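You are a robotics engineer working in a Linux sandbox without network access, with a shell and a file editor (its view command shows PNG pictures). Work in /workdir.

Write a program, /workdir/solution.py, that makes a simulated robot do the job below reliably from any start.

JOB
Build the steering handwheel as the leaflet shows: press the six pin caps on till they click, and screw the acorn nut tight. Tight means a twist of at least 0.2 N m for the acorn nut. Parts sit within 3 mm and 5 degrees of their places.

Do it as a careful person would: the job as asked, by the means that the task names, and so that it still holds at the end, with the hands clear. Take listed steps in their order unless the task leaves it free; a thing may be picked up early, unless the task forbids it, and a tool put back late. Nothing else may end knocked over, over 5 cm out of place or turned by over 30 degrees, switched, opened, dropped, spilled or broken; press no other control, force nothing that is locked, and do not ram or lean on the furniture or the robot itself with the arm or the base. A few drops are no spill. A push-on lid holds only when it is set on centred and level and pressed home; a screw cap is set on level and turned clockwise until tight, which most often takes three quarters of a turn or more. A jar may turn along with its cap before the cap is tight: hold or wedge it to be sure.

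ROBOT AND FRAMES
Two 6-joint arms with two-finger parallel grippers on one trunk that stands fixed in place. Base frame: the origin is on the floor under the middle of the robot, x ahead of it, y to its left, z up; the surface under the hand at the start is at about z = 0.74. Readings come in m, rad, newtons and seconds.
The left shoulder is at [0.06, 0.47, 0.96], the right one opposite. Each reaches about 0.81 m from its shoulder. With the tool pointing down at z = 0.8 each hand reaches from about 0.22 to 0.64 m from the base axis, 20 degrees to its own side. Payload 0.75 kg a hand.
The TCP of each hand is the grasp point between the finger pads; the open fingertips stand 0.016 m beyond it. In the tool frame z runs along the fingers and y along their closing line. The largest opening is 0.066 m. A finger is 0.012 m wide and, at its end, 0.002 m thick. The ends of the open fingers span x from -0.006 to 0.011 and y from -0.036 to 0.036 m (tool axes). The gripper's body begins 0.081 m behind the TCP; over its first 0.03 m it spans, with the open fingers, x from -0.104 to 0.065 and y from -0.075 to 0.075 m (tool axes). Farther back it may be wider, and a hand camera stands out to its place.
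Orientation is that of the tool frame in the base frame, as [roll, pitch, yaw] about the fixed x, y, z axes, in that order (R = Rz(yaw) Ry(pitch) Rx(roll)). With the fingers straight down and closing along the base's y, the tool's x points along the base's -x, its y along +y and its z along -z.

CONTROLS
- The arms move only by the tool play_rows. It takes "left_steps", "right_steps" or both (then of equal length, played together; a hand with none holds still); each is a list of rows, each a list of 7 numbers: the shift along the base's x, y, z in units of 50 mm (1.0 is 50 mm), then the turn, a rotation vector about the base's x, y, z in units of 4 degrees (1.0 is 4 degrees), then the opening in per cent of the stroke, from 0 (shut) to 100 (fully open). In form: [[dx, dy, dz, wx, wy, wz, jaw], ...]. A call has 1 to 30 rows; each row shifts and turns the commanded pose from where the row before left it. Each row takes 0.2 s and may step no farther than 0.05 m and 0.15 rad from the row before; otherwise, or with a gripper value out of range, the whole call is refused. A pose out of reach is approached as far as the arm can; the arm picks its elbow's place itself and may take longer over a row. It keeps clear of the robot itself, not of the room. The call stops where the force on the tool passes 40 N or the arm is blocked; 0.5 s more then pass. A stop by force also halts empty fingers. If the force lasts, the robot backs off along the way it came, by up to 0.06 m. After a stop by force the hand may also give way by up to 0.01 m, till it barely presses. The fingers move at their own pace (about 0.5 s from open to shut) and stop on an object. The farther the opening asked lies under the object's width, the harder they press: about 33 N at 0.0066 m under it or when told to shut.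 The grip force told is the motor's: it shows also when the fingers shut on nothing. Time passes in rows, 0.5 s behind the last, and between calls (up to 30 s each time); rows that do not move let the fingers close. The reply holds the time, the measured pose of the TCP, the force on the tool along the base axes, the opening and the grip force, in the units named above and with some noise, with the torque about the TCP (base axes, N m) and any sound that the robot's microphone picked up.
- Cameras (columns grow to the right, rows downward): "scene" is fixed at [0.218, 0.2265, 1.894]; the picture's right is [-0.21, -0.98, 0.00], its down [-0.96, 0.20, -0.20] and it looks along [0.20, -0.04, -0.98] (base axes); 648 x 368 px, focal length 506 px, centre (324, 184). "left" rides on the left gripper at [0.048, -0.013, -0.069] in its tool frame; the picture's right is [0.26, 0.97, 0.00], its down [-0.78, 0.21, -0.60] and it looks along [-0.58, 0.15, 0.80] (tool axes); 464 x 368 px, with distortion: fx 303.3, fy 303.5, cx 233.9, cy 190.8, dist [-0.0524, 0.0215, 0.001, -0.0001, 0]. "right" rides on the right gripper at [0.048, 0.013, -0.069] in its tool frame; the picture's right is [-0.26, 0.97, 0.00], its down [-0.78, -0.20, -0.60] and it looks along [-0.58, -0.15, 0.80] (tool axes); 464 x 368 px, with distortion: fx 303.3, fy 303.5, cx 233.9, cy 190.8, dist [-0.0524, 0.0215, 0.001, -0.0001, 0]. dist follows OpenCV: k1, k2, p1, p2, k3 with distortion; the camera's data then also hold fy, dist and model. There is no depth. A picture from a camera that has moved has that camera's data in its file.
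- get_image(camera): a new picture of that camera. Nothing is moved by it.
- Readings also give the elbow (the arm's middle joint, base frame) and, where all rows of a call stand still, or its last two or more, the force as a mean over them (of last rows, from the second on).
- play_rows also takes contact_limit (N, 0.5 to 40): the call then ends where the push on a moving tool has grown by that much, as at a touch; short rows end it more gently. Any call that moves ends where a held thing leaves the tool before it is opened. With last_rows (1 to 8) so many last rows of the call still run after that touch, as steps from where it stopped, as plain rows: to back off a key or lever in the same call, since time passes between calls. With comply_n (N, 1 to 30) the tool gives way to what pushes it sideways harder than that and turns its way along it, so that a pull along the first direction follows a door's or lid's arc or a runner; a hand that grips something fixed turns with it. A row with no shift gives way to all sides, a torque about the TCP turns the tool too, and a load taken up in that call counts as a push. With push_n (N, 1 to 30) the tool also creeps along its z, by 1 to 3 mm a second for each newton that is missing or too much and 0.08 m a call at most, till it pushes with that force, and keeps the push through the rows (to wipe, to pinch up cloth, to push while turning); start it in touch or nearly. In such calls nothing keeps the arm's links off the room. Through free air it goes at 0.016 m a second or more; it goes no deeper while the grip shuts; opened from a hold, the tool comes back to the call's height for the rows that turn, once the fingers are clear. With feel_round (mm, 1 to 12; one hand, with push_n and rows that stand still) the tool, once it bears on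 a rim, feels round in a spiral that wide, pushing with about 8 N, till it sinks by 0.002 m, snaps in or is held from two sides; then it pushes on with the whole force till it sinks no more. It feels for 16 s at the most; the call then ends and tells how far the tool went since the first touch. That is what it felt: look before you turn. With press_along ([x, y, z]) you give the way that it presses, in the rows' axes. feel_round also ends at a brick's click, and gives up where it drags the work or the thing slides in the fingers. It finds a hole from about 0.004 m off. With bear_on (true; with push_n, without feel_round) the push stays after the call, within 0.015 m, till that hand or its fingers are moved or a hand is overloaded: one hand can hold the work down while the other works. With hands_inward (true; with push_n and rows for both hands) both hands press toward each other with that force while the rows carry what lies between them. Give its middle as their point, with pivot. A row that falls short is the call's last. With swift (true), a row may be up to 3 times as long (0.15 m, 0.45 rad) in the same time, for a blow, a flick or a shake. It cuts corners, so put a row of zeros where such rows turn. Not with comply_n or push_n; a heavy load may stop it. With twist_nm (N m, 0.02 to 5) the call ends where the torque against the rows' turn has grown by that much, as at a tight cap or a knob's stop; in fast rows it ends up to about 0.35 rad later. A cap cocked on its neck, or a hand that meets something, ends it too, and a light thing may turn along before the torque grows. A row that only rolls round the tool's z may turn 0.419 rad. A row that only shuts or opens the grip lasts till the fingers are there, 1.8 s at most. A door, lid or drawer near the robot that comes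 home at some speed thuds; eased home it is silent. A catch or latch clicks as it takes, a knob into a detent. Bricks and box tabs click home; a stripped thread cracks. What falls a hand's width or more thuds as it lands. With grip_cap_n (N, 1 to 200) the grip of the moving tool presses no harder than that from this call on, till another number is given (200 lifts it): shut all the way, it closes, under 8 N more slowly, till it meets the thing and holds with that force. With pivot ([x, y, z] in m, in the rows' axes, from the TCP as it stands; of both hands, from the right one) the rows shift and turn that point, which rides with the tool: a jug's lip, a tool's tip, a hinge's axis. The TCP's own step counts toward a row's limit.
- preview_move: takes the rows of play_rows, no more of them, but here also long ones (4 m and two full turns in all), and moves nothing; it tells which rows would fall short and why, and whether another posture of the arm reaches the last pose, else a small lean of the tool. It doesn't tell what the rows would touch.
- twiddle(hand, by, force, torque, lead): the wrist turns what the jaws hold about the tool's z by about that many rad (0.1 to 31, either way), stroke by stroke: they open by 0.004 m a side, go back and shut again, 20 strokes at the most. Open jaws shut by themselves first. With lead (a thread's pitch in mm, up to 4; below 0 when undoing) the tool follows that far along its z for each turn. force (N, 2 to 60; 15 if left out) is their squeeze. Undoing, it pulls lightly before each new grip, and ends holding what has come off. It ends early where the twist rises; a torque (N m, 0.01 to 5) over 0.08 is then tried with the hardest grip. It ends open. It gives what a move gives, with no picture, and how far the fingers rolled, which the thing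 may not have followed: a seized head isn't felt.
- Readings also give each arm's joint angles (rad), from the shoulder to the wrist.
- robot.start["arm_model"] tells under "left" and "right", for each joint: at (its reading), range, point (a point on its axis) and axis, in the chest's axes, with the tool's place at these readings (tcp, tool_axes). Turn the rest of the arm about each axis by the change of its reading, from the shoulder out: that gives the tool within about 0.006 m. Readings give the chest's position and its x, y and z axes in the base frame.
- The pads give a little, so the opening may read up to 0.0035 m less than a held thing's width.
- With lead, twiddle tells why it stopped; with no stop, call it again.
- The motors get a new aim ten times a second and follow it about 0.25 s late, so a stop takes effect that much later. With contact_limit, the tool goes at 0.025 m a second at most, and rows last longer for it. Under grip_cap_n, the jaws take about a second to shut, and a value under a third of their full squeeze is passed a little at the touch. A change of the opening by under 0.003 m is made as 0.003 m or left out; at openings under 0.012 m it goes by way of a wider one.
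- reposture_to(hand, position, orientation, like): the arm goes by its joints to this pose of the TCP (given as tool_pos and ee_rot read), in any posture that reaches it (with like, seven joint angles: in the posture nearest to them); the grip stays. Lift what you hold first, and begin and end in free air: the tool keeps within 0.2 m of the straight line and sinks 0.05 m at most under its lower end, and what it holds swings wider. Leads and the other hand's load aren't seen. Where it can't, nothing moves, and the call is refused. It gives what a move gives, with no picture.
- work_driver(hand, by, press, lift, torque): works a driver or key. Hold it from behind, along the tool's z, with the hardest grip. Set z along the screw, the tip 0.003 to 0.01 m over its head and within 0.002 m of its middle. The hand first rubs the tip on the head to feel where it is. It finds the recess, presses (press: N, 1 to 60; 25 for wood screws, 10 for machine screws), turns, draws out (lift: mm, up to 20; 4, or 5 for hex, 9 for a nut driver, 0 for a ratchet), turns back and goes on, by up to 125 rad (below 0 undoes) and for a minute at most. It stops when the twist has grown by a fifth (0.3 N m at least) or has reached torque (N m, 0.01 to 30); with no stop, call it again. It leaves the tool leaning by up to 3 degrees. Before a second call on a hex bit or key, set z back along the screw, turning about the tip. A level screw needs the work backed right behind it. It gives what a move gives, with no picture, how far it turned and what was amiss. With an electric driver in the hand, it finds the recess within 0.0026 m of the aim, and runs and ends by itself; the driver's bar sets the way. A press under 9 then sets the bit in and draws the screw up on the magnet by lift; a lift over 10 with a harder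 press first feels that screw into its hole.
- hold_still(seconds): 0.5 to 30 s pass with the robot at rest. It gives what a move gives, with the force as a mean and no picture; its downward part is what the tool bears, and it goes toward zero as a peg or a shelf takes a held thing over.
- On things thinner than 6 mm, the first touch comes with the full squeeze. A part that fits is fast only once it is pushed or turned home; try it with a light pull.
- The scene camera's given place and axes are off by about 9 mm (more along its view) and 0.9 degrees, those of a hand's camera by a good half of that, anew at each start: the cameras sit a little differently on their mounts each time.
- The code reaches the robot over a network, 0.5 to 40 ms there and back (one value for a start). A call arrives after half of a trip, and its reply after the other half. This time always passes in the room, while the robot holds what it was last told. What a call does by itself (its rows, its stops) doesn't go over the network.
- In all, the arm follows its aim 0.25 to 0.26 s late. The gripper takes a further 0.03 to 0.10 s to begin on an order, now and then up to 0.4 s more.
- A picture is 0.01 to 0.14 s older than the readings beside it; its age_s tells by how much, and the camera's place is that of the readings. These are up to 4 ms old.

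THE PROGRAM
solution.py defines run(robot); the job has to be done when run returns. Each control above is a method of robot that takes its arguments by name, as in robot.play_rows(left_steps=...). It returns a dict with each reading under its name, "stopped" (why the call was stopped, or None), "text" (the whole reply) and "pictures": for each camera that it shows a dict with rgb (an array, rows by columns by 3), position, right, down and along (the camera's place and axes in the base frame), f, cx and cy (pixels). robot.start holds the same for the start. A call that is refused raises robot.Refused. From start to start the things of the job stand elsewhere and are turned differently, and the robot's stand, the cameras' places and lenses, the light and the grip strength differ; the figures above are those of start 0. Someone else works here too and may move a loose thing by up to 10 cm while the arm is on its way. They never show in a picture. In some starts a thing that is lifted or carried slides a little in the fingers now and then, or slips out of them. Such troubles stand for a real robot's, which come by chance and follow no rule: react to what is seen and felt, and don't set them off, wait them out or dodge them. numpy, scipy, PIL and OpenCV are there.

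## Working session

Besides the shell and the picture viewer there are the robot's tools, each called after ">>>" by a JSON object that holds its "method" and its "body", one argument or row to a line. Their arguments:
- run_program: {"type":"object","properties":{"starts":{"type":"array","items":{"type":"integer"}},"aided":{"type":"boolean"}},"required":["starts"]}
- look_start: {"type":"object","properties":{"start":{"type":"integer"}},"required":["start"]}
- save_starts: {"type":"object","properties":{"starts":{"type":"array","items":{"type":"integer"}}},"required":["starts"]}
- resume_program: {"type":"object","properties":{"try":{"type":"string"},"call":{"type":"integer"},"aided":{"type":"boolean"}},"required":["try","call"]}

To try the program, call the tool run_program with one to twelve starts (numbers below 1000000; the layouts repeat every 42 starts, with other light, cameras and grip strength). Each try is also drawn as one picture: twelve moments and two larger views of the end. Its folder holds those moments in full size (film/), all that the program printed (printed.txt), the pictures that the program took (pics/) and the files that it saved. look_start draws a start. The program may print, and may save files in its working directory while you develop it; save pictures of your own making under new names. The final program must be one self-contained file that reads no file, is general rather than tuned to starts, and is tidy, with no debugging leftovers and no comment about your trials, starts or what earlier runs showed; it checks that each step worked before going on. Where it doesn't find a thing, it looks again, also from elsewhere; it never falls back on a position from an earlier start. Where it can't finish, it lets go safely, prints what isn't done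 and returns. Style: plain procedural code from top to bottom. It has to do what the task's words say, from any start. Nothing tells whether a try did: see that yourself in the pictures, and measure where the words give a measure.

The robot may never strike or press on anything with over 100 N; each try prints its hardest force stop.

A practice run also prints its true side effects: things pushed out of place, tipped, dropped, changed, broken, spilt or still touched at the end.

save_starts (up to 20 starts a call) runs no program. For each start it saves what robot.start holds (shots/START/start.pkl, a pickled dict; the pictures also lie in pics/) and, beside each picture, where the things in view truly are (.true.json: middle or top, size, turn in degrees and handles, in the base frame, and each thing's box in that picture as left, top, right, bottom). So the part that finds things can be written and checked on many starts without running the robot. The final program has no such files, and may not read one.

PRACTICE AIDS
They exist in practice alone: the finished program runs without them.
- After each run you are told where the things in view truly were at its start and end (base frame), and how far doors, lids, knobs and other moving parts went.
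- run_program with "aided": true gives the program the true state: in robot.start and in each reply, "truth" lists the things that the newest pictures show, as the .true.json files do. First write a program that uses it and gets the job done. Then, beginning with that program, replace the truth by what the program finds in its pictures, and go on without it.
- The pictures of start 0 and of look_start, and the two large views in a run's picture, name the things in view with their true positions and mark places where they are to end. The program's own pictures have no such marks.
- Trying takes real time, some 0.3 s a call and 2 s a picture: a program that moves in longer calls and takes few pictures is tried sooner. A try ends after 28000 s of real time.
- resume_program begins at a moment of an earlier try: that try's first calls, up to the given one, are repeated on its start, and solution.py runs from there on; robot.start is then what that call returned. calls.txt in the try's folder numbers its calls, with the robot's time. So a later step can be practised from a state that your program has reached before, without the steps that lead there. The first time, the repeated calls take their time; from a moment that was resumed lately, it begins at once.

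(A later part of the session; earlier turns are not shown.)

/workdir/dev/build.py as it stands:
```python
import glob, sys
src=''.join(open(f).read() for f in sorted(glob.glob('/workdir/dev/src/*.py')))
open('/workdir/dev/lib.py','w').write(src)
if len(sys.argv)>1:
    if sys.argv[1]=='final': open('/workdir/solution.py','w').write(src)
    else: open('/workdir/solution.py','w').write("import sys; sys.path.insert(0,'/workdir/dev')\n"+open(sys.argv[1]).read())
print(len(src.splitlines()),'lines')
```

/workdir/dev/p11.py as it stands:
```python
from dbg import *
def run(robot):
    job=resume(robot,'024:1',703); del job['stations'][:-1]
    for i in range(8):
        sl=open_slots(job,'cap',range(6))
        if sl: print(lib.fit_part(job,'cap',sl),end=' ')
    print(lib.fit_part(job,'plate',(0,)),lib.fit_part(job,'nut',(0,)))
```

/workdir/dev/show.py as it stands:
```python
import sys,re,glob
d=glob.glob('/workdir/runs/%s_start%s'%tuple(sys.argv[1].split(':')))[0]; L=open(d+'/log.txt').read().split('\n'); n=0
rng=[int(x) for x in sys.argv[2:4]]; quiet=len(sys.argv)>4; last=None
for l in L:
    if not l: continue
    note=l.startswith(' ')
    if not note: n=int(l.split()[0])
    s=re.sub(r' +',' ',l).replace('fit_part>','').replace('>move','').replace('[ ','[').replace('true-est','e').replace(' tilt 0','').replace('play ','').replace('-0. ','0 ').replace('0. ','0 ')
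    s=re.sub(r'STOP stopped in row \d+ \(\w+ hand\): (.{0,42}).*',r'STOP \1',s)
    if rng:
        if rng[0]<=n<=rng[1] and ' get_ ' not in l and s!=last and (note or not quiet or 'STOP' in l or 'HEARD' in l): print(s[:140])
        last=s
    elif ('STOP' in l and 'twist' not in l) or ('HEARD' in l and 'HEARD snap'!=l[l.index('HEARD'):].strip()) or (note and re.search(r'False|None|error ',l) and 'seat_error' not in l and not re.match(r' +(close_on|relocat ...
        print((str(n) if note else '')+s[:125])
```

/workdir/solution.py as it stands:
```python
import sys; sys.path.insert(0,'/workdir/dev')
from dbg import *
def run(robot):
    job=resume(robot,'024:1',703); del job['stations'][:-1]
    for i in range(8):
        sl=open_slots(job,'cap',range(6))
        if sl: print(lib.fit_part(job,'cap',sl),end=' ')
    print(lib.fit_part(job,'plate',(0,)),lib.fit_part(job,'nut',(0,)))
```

```bash
cd /workdir/dev; sed -i 's/,703)/,702)/' p11.py; python build.py p11.py
```

```text
1863 lines
```

>>> {"method": "resume_program", "body": {
  "try": "024_start1",
  "call": 702,
  "aided": true
}}

```text
start 1: the program ran to its end; ended at 1579 s after 465 calls; force stops 0; side effects: none; picture: runs/025_start1/film.png
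truly, at the start (base frame, m): wheel frame middle [0.475, -0.08, 0.767], turned -90.0 degrees; wheel spoke middle [0.385, -0.423, 0.749], turned -89.0 degrees; wheel spoke middle [0.301, -0.405, 0.749], turned 82.0 degrees; wheel spoke middle [0.42, -0.446, 0.749], turned -90.0 degrees; wheel spoke middle [0.48, -0.377, 0.749], turned -88.0 degrees; wheel spoke middle [0.537, -0.372, 0.749], turned -92.0 degrees; wheel spoke middle [0.593, -0.418, 0.749], turned -81.0 degrees; face ring middle [0.496, 0.237, 0.758], turned -89.0 degrees; hub plate middle [0.322, -0.262, 0.748], turned -91.0 degrees; pin cap middle [0.464, 0.082, 0.748], turned 47.0 degrees; pin cap middle [0.453, 0.439, 0.748], turned -80.0 degrees; pin cap middle [0.327, 0.333, 0.748], turned -135.0 degrees; pin cap middle [0.322, 0.438, 0.748], turned 44.0 degrees; pin cap middle [0.323, 0.214, 0.748], turned 68.0 degrees; pin cap middle [0.307, -0.047, 0.748], turned -30.0 degrees; acorn nut middle [0.315, 0.066, 0.753], turned -111.0 degrees
truly, at the end (base frame, m): wheel frame middle [0.372, -0.076, 0.767], turned 154.0 degrees; wheel spoke middle [0.288, -0.131, 0.757], turned -147.0 degrees; wheel spoke middle [0.365, 0.026, 0.757], turned 94.0 degrees; wheel spoke middle [0.463, -0.12, 0.757], turned -26.0 degrees; wheel spoke middle [0.456, -0.019, 0.757], turned 34.0 degrees; wheel spoke middle [0.379, -0.177, 0.757], turned -86.0 degrees; wheel spoke middle [0.281, -0.03, 0.757], turned 154.0 degrees; face ring middle [0.372, -0.075, 0.77], turned -26.0 degrees; hub plate middle [0.372, -0.075, 0.774], turned -153.0 degrees; pin cap middle [0.275, -0.028, 0.782], turned 79.0 degrees; pin cap middle [0.365, 0.033, 0.782], turned -133.0 degrees; pin cap middle [0.469, -0.123, 0.782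], turned 45.0 degrees; pin cap middle [0.379, -0.184, 0.782], turned 117.0 degrees; pin cap middle [0.462, -0.015, 0.782], turned -95.0 degrees; pin cap middle [0.282, -0.136, 0.783], turned -111.0 degrees; acorn nut middle [0.372, -0.076, 0.795], turned -153.0 degrees
True True True True False True True True
```

```bash
cd /workdir; python dev/show.py 025:1; grep -E "best_stroke|seat_error|track_held" runs/025_start1/log.txt | tr -s ' ' | cut -c1-110; grep -E "press_home>push|HEARD" runs/025_start1/log.txt | tr -s ' ' | sed 's/play . fit_part>//'
```

```text
969 press_home False
1097 tighten False
 track_held True #2 q0.88 n29 d[-0.6 -0.1 -0.9 0. -0. 0. ] true-est [ 5 -1 -3] yaw -0 tilt 0
 track_held True #4 q0.97 n29 d[ 0. 0. -0. 0. -0. 0.] true-est [ 6 -1 -3] yaw -0 tilt 0
 track_held True #6 q0.97 n29 d[ 0. -0. -0. 0. 0.3 0. ] true-est [ 6 -1 -2] yaw 0 tilt 1
 track_held True #8 q1.00 n30 d[ 0. 0. -0. 0. 0. 0.] true-est [ 6 -1 -3] yaw 0 tilt 0
 seat_error cap [-0.3 -0. 1.5 -0.2 -0.7 0. ] #11 q0.72 n58 d[-0.3 -0. 1.5 -0.2 -0.7 0. ]
 best_stroke right share 1.00 of [ -4. 13. -0. 0. 0. -85.]
 track_held True #17 q1.00 n27 d[ 0.3 -0. -1.1 0. 0.1 0. ] true-est [ 5 -1 -3] yaw 0 tilt 1
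 track_held True #19 q1.00 n26 d[ 0. -0. -0. 0. 0. 0.] true-est [ 6 0 -2] yaw 0 tilt 0
 seat_error cap [ 0.5 0.4 1.8 -0.4 -0.3 -0. ] #22 q0.84 n67 d[ 0.5 0.4 1.8 -0.4 -0.3 -0. ]
 track_held True #25 q0.88 n21 d[ 1. -0.1 -1.5 0. 0.1 0. ] true-est [ 6 -2 -3] yaw -0 tilt 1
 track_held True #27 q1.00 n21 d[ 0. -0. -0.1 0. -0. 0. ] true-est [ 6 -2 -3] yaw -0 tilt 1
 seat_error cap [-0.3 -0.2 1.6 -0.3 -0.9 -0. ] #30 q0.80 n64 d[-0.3 -0.2 1.6 -0.3 -0.9 -0. ]
 best_stroke right share 1.00 of [ 8. -4. -0. 0. 0. -125.]
 track_held True #36 q0.96 n27 d[ 0.2 -0. 0.2 0. -0. 0. ] true-est [ 6 0 -2] yaw 0 tilt 1
 track_held True #38 q0.96 n26 d[ 0. -0. -0.1 0. 0. 0. ] true-est [ 6 0 -2] yaw -0 tilt 0
 seat_error cap [-0.2 0.6 2.2 0.4 -0.4 -0. ] #41 q0.82 n66 d[-0.2 0.6 2.2 0.4 -0.4 -0. ]
 track_held True #44 q1.00 n38 d[ 0.3 0.2 -1. 0. -0.4 -0. ] true-est [ 7 -1 -1] yaw 0 tilt 1
 track_held True #46 q0.80 n32 d[ 0. 0. -0. 0. 0. 0.] true-est [ 7 0 -1] yaw -0 tilt 0
 seat_error cap [ 0.1 0.1 1.9 -0.3 0.4 -0. ] #49 q0.79 n63 d[ 0.1 0.1 1.9 -0.3 0.4 -0. ]
 track_held True #52 q0.89 n24 d[-1. 0.1 0.3 0. -0.1 -0. ] true-est [ 6 0 -1] yaw 0 tilt 1
 track_held True #55 q0.88 n23 d[-0.1 -0. 0.1 0. -0.1 0. ] true-est [ 6 -1 -1] yaw -0 tilt 0
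 seat_error cap [ 0.3 -0. 0.8 -0.8 -0.9 -0. ] #59 q0.79 n63 d[ 0.3 -0. 0.8 -0.8 -0.9 -0. ]
 track_held True #62 q0.90 n94 d[-0.1 0.2 -0.6 0. -0.2 -0. ] true-est [ -41 -461 -71] yaw 0 tilt 0
 track_held True #65 q0.88 n92 d[-0. 0. -0.1 0. -0.1 -0. ] true-est [ -39 -470 -66] yaw -0 tilt 0
 seat_error plate [ 0.2 0.5 -1.8 -1. -0.7 0. ] #70 q0.85 n99 d[ 0.2 0.5 -1.8 -1. -0.7 0. ]
 track_held True #73 q0.97 n57 d[ 0.1 0.3 -0.8 0. -0.3 -0. ] true-est [6 0 0] yaw 1 tilt 2
 track_held True #76 q0.98 n57 d[ 0. -0. -0. 0. -0. 0.] true-est [7 0 0] yaw 0 tilt 0
 seat_error nut [-0. 0. 0.4 -0.1 -0.3 0.4] #104 q0.88 n93 d[-0. 0. 0.4 -0.1 -0.3 0.4]
758 894s play l press_home>push p[332 1 810] F[-1 0 13] w4.4
759 896s play l press_home>push p[332 1 809] F[ 2 -5 17] w4.4 HEARD snap
818 962s play l press_home>push p[358 31 809] F[ 0 0 14] w5.4
819 963s play l press_home>push p[358 31 808] F[ 1 -2 18] w5.4 HEARD snap
863 1004s play l press_home>push p[268 -32 809] F[-2 1 15] w5.4 HEARD snap
918 1072s play l press_home>push p[366 35 809] F[ 1 -1 17] w4.1
919 1074s play l press_home>push p[366 36 808] F[ 1 -3 22] w4.1 HEARD snap
963 1116s play r press_home>push p[ 284 -121 807] F[ 2 1 11] w5.8
964 1118s play r press_home>push p[ 284 -121 806] F[ 2 2 15] w5.4
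965 1119s play r press_home>push p[ 284 -122 806] F[ 4 3 17] w5.4
966 1120s play r press_home>push p[ 284 -122 806] F[ 6 6 25] w5.4
967 1122s play r press_home>push p[ 284 -122 805] F[ 6 8 30] w5.4
1007 1162s play l press_home>push p[274 -26 809] F[ 0 -1 10] w4.8 HEARD snap
```

```bash
cd /workdir; wc -l dev/src/*.py; ls runs | tail -5
```

```text
   42 dev/src/00_head.py
   82 dev/src/10_geometry.py
  210 dev/src/20_arm.py
  220 dev/src/30_shapes.py
  177 dev/src/40_vision.py
   84 dev/src/50_colour.py
   73 dev/src/52_room.py
  149 dev/src/55_calibration.py
  126 dev/src/57_tracking.py
  168 dev/src/60_survey.py
  144 dev/src/70_handling.py
  161 dev/src/75_wheel.py
  179 dev/src/80_fitting.py
   48 dev/src/90_run.py
 1863 total
024_start0
024_start1
024_start2
024_start3
025_start1
```

```bash
cd /workdir; cat dev/src/0*.py dev/src/1*.py dev/src/2*.py
```

```text
"""Builds the steering handwheel: spokes, face ring, pin caps, hub plate and acorn nut.

The hand cameras find the parts by fitting their outlines. Views of the wheel frame also
calibrate the arms, whose readings are off by some degrees. Poses are 4 x 4 matrices,
lengths are in metres, and the state of the work is kept in the dict `job`.
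"""
import itertools

import cv2
import numpy as np
from scipy.spatial.transform import Rotation

HANDS = ("left", "right")
TABLE = 0.74
DEG = np.pi / 180
SIXTH = np.pi / 3

# The parts. Heights count from a part's underside.
RIM_IN, RIM_OUT, RIM_TOP = 0.0923, 0.125, 0.0256
SLOT_HALF, SLOT_FLOOR = 0.0096, 0.008
PIN_CIRCLE, PIN_RADIUS, PIN_TOP = 0.1088, 0.003, 0.0432
HUB_RADIUS, BOSS_RADIUS, STUD_RADIUS, STUD_TOP = 0.04, 0.016, 0.005, 0.0535
RIB_HALF, RIB_TOP = 0.0046, 0.0064
SPOKE_SIDE, HOLE_RADIUS = 0.0177, 0.0036
SPOKE_FOOT, SPOKE_BLOCK, SPOKE_END = (-0.091, -0.0668), (-0.0195, 0.0195), 0.076
RING_HEIGHT, STRIPES = 0.008, ((0.0952, 0.0978), (0.1197, 0.1224))
REST_HEIGHT, REST_RADIUS = 0.014, 0.128
PLATE_FLANGE, PLATE_HEIGHT, PLATE_HOLE = 0.004, 0.016, 0.0057
CAP_RADIUS, CAP_WALL, CAP_DOME, CAP_HEIGHT = 0.008, 0.0088, 0.0078, 0.0165
NUT_FLAT, NUT_WALL, NUT_DOME, NUT_HEIGHT = 0.013, 0.0142, 0.01235, 0.0265

# The robot.
JOINTS = [0, 1, 3, 4, 5, 6]
STROKE = 0.066
TIP = np.array([0.0036, 0.0, 0.015])
TOOL_LENGTH, WRIST_REACH, FULL_REACH, UPRIGHT_REACH = 0.2, 0.595, 0.604, 0.57
SLACK = np.array([0.1, 0.8, 0.1, 0.12, 0.1, 0.15]) * DEG
STIFFNESS = np.array([43.0, 265.0, 227.0, 10.0, 37.0, 10.0])

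# The room: the tool stays beyond NEAREST, and swings round only this side of FRONT, for the
# leaflets' stands may begin at BACK and rise from there with STAND_SLOPE.
NEAREST, FRONT, BACK, STAND_SLOPE, STAND_HEIGHT = 0.22, 0.45, 0.565, 0.22, 0.29


# ---------------------------------------------------------------- geometry

def pose(rotation, position):
    matrix = np.eye(4)
    matrix[:3, :3], matrix[:3, 3] = rotation, position
    return matrix


def inverse(matrix):
    return pose(matrix[:3, :3].T, -matrix[:3, :3].T @ matrix[:3, 3])


def rotation(vector):
    return cv2.Rodrigues(np.array(vector, float))[0]


def rotation_vector(matrix):
    skew = (matrix - matrix.T)[[2, 0, 1], [1, 2, 0]] / 2
    sine = np.linalg.norm(skew)
    return skew * np.arctan2(sine, (np.trace(matrix) - 1) / 2) / max(sine, 1e-15)


def nearest_rotation(columns):
    left, _, right = np.linalg.svd(np.array(columns, float).T)
    return left @ right


def twist(vector):
    """The pose made of a shift and a rotation vector."""
    return pose(rotation(vector[3:]), vector[:3])


def untwist(matrix):
    return np.r_[matrix[:3, 3], rotation_vector(matrix[:3, :3])]


def level(x=0.0, y=0.0, z=0.0, yaw=0.0):
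    return twist([x, y, z, 0, 0, yaw])


def yaw_of(matrix):
    return np.arctan2(matrix[1, 0], matrix[0, 0])


def wrapped(angle, period=2 * np.pi):
    return (angle + period / 2) % period - period / 2


def heading(angle):
    return np.array([np.cos(angle), np.sin(angle)])


def bearing(vector):
    return np.arctan2(vector[1], vector[0])


def placed(matrix, points):
    return points @ matrix[:3, :3].T + matrix[:3, 3]


def gap(goal, start):
    """The shift and turn, in the base's axes, that lead from one pose to another."""
    return np.r_[goal[:3, 3] - start[:3, 3], rotation_vector(goal[:3, :3] @ start[:3, :3].T)]


def displaced(matrix, step):
    return pose(rotation(step[3:]) @ matrix[:3, :3], matrix[:3, 3] + step[:3])


def raised(matrix, height):
    return level(z=height) @ matrix


def pointing(tip, yaw, lean=0.0):
    """The tool pose with the fingertips at tip and the camera looking toward yaw.

    With lean, the wrist lies back from the tips and the fingers slant toward yaw.
    """
    axes = rotation([0, 0, yaw]) @ rotation([0, -lean, 0]) @ np.diag([-1.0, 1.0, -1.0])
    return pose(axes, np.array(tip) - axes @ TIP)


# ---------------------------------------------------------------- arms

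def new_arm(start, hand):
    """The model and state of an arm. Its true joint angles are its readings plus "bias"."""
    model, chest = start["arm_model"][hand], np.array(start["chest position"])
    axes = np.array(model["axis"])[JOINTS]
    points = np.array(model["point"])[JOINTS] + chest
    home = pose(nearest_rotation(model["tool_axes"]), np.array(model["tcp"]) + chest)
    angles = np.array(model["at"])[JOINTS]
    given = inverse(home) @ camera_pose(start["pictures"][hand])
    return {"axes": axes / np.linalg.norm(axes, axis=1)[:, None], "points": points,
            "home": home, "home_angles": angles, "limits": np.array(model["range"])[JOINTS],
            "shoulder": points[1], "angles": angles, "bias": np.zeros(6),
            "given_mount": given, "mount": given, "pictures": 1,
            "command": home, "droop": np.zeros(6), "slack": np.zeros(6),
            "jaw": STROKE, "width": STROKE, "held": None}


def forward(arm, angles):
    """The tool's pose at these joint angles, and its Jacobian."""
    chain, axes, points = np.eye(4), [], []
    for axis, point, turn in zip(arm["axes"], arm["points"], angles - arm["home_angles"]):
        axes.append(chain[:3, :3] @ axis)
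        points.append(placed(chain, point))
        turned = rotation(axis * turn)
        chain = chain @ pose(turned, point - turned @ point)
    tool = chain @ arm["home"]
    return tool, np.vstack([np.cross(axes, tool[:3, 3] - np.array(points)).T, np.array(axes).T])


def joint_angles(arm, goal, seed=None):
    """The joint angles, elbow up, that bring the tool to a pose, drawn back if it is too far."""
    beyond = max(0.0, 1 - FULL_REACH / stretch(arm, goal))
    goal = level(*beyond * (arm["shoulder"] - wrist_of(goal))) @ goal
    if seed is None:
        out = bearing(wrist_of(goal) - arm["shoulder"])
        side = np.sign(arm["axes"][0, 2])
        seed = np.array([side * out, 0.4, 1.2, 0.0, 1.4, side * wrapped(out - bearing(-goal[:2, 0]))])
    angles, weights = seed.copy(), np.array([1, 1, 1, 0.2, 0.2, 0.2])
    for _ in range(30):
        tool, jacobian = forward(arm, angles)
        error, jacobian = gap(goal, tool) * weights, jacobian * weights[:, None]
        if np.linalg.norm(error) < 1e-5:
            break
        step = np.linalg.solve(jacobian.T @ jacobian + 1e-6 * np.eye(6), jacobian.T @ error)
        angles += step * min(1, 0.4 / np.abs(step).max())
        angles[2] = max(angles[2], 0.22)
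    return angles


def wrist_of(tool):
    return tool[:3, 3] - TOOL_LENGTH * tool[:3, 2]


def stretch(arm, tool):
    return np.linalg.norm(wrist_of(tool) - arm["shoulder"])


def reaches(arm, tool):
    if not 0.16 < stretch(arm, tool) < WRIST_REACH:
        return False
    angles = joint_angles(arm, tool)
    read, margin = angles - arm["bias"], SLACK + np.array([4, 0.4, 4, 4, 4, 4]) * DEG
    in_range = (read > arm["limits"][:, 0] + margin) & (read < arm["limits"][:, 1] - margin)
    return in_range.all() and np.linalg.norm(gap(tool, forward(arm, angles)[0])) < 1e-3


def tool_pose(arm):
    """Where the tool truly is."""
    return forward(arm, arm["angles"] + arm["bias"])[0]


def take_readings(job, reply):
    job["reply"] = reply
    job["heard"] += reply.get("heard") or ""
    for hand in HANDS:
        arm = job[hand]
        roll, pitch, yaw = reply[hand + "_ee_rot"]
        axes = rotation([0, 0, yaw]) @ rotation([0, pitch, 0]) @ rotation([roll, 0, 0])
        seed = np.array(reply[hand + "_joint angles"])[JOINTS]
        arm["angles"] = joint_angles(arm, pose(axes, reply[hand + "_tool_pos"]), seed)
        arm["width"] = reply[hand + "_width"]


def note_droop(arm):
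    """Notes how far the command lies from where the tool has come to rest in free air."""
    arm["droop"] = gap(arm["command"], forward(arm, arm["angles"] + SLACK * arm["slack"])[0])


def forget_command(arm):
    """After a stop, or a move of the robot's own, the command is taken to be where the tool is."""
    arm["command"], arm["droop"], arm["slack"] = forward(arm, arm["angles"])[0], np.zeros(6), np.zeros(6)


def play(job, hand, commands, pause=0, **options):
    """Sends commanded poses as rows, then still rows. Returns why it stopped, or None."""
    arm, steps = job[hand], []
    for command in commands:
        step = gap(command, arm["command"])
        count = int(max(np.linalg.norm(step[:3]) / 0.049, np.linalg.norm(step[3:]) / 0.147)) + 1
        steps += [step / count] * count
        arm["command"] = command
    steps += [np.zeros(6)] * pause
    jaw = float(np.clip(100 * arm["jaw"] / STROKE, 0, 100))
    rows = [np.r_[step[:3] / 0.05, step[3:] / (4 * DEG), jaw].tolist() for step in steps]
    for first in range(0, len(rows), 30):
        reply = job["robot"].play_rows(**{hand + "_steps": rows[first:first + 30]}, **options)
        take_readings(job, reply)
        if reply["stopped"]:
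            forget_command(arm)
            return reply["stopped"]
    return None


def move(job, hand, *goals, step=0.03, free=True):
    """Moves the tool straight to each true pose in turn, taking up the slack of the joints.

    A move that may touch something is not free.
    """
    arm = job[hand]
    angles, commands = arm["angles"], []
    for goal in goals:
        first, last = angles, joint_angles(arm, goal) - arm["bias"]
        start, end = forward(arm, first)[0], forward(arm, last)[0]
        count = int(max(np.linalg.norm(gap(end, start)[:3]) / step, np.abs(last - first).max() / 0.12)) + 1
        for share in np.arange(1, count + 1) / count:
            between = first + share * (last - first)
            target = pose(forward(arm, between)[0][:3, :3], start[:3, 3] + share * (end[:3, 3] - start[:3, 3]))
            following = joint_angles(arm, target, between)
            arm["slack"] = np.clip(arm["slack"] + (following - angles) / (0.04 * DEG), -1, 1)
            angles = following
            commands.append(displaced(forward(arm, angles + SLACK * arm["slack"])[0], arm["droop"]))
    stopped = play(job, hand, commands)
    if free and not stopped:
        note_droop(arm)
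    return stopped


def push(job, hand, goal, *forces):
    """Commands the soft joints as far beyond a pose as they need to push down there with each force in turn."""
    arm = job[hand]
    angles = joint_angles(arm, goal, arm["angles"] + arm["bias"]) - arm["bias"]
    bend = -forward(arm, angles)[1][2] / STIFFNESS
    commands = [forward(arm, angles + SLACK * arm["slack"] + force * bend)[0] for force in forces]
    return play(job, hand, [displaced(command, arm["droop"]) for command in commands], pause=2)


def trimmed(arm, goal, drop):
    """The pose, lower than now by drop, that is nearest over a goal by the waist and wrist alone.

    The shoulder and elbow have too much friction for small corrections.
    """
    angles = joint_angles(arm, raised(tool_pose(arm), -drop), arm["angles"] + arm["bias"])
    tool, jacobian = forward(arm, angles)
    weights, light = np.array([1, 1, 0, 0.03, 0.03, 0.1]), [0, 3, 4, 5]
    angles[light] += np.linalg.lstsq(jacobian[:, light] * weights[:, None], gap(goal, tool) * weights, rcond=None)[0]
    return forward(arm, angles)[0]


def descend(job, hand, goal, within=0.0007):
    """Comes down to a pose in free air, correcting on the way and never turning back."""
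    arm = job[hand]
    for _ in range(7):
        error = gap(tool_pose(arm), goal)
        if error[2] < 0.0009 and max(np.hypot(*error[:2]), 0.12 * abs(error[5])) < within:
            break
        drop = 0.0 if error[2] < 0.0009 else max(0.7 * error[2], error[2] - 0.004) if error[2] > 0.002 else error[2]
        stopped = move(job, hand, trimmed(arm, goal, drop), step=0.004)
        if stopped:
            return stopped
    return None


def set_jaw(job, hand, opening, **options):
    job[hand]["jaw"] = opening
    play(job, hand, [], pause=3, **options)
    return job[hand]["width"]


def tip_of(tool):
    return placed(tool, TIP)


def travel(job, hand, goal, height=0.075):
    """Goes to a pose with the fingertips at least this high over the table and well short of the stands."""
    start = tool_pose(job[hand])
    way = np.linalg.norm(gap(goal, start) * [1, 1, 0, 0.1, 0.1, 0.1])
    if way < 0.02:
        return move(job, hand, goal)
    up, over = (raised(tool, max(0.0, TABLE + height - tip_of(tool)[2])) for tool in (start, goal))
    drawn = [level(x=FRONT - tool[0, 3]) @ tool for tool in (up, over) if tool[0, 3] > FRONT and way > 0.08]
    legs = [[up]] * int(up[2, 3] > start[2, 3] + 0.004) + [drawn + [over]] + [[goal]] * int(over[2, 3] > goal[2, 3])
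    for leg in legs:
        stopped = move(job, hand, *leg, step=0.035)
        if stopped:
            return stopped
    return None


def park(job, hand):
    """Takes a hand out of the other's way."""
    tip = job[hand]["shoulder"] * [1, 0.9, 0] + [0.24, 0, TABLE + 0.24]
    if np.linalg.norm(tip_of(tool_pose(job[hand])) - tip) > 0.04:
        travel(job, hand, pointing(tip, 0.0), 0.1)


def other(hand):
    return HANDS[1 - HANDS.index(hand)]
```

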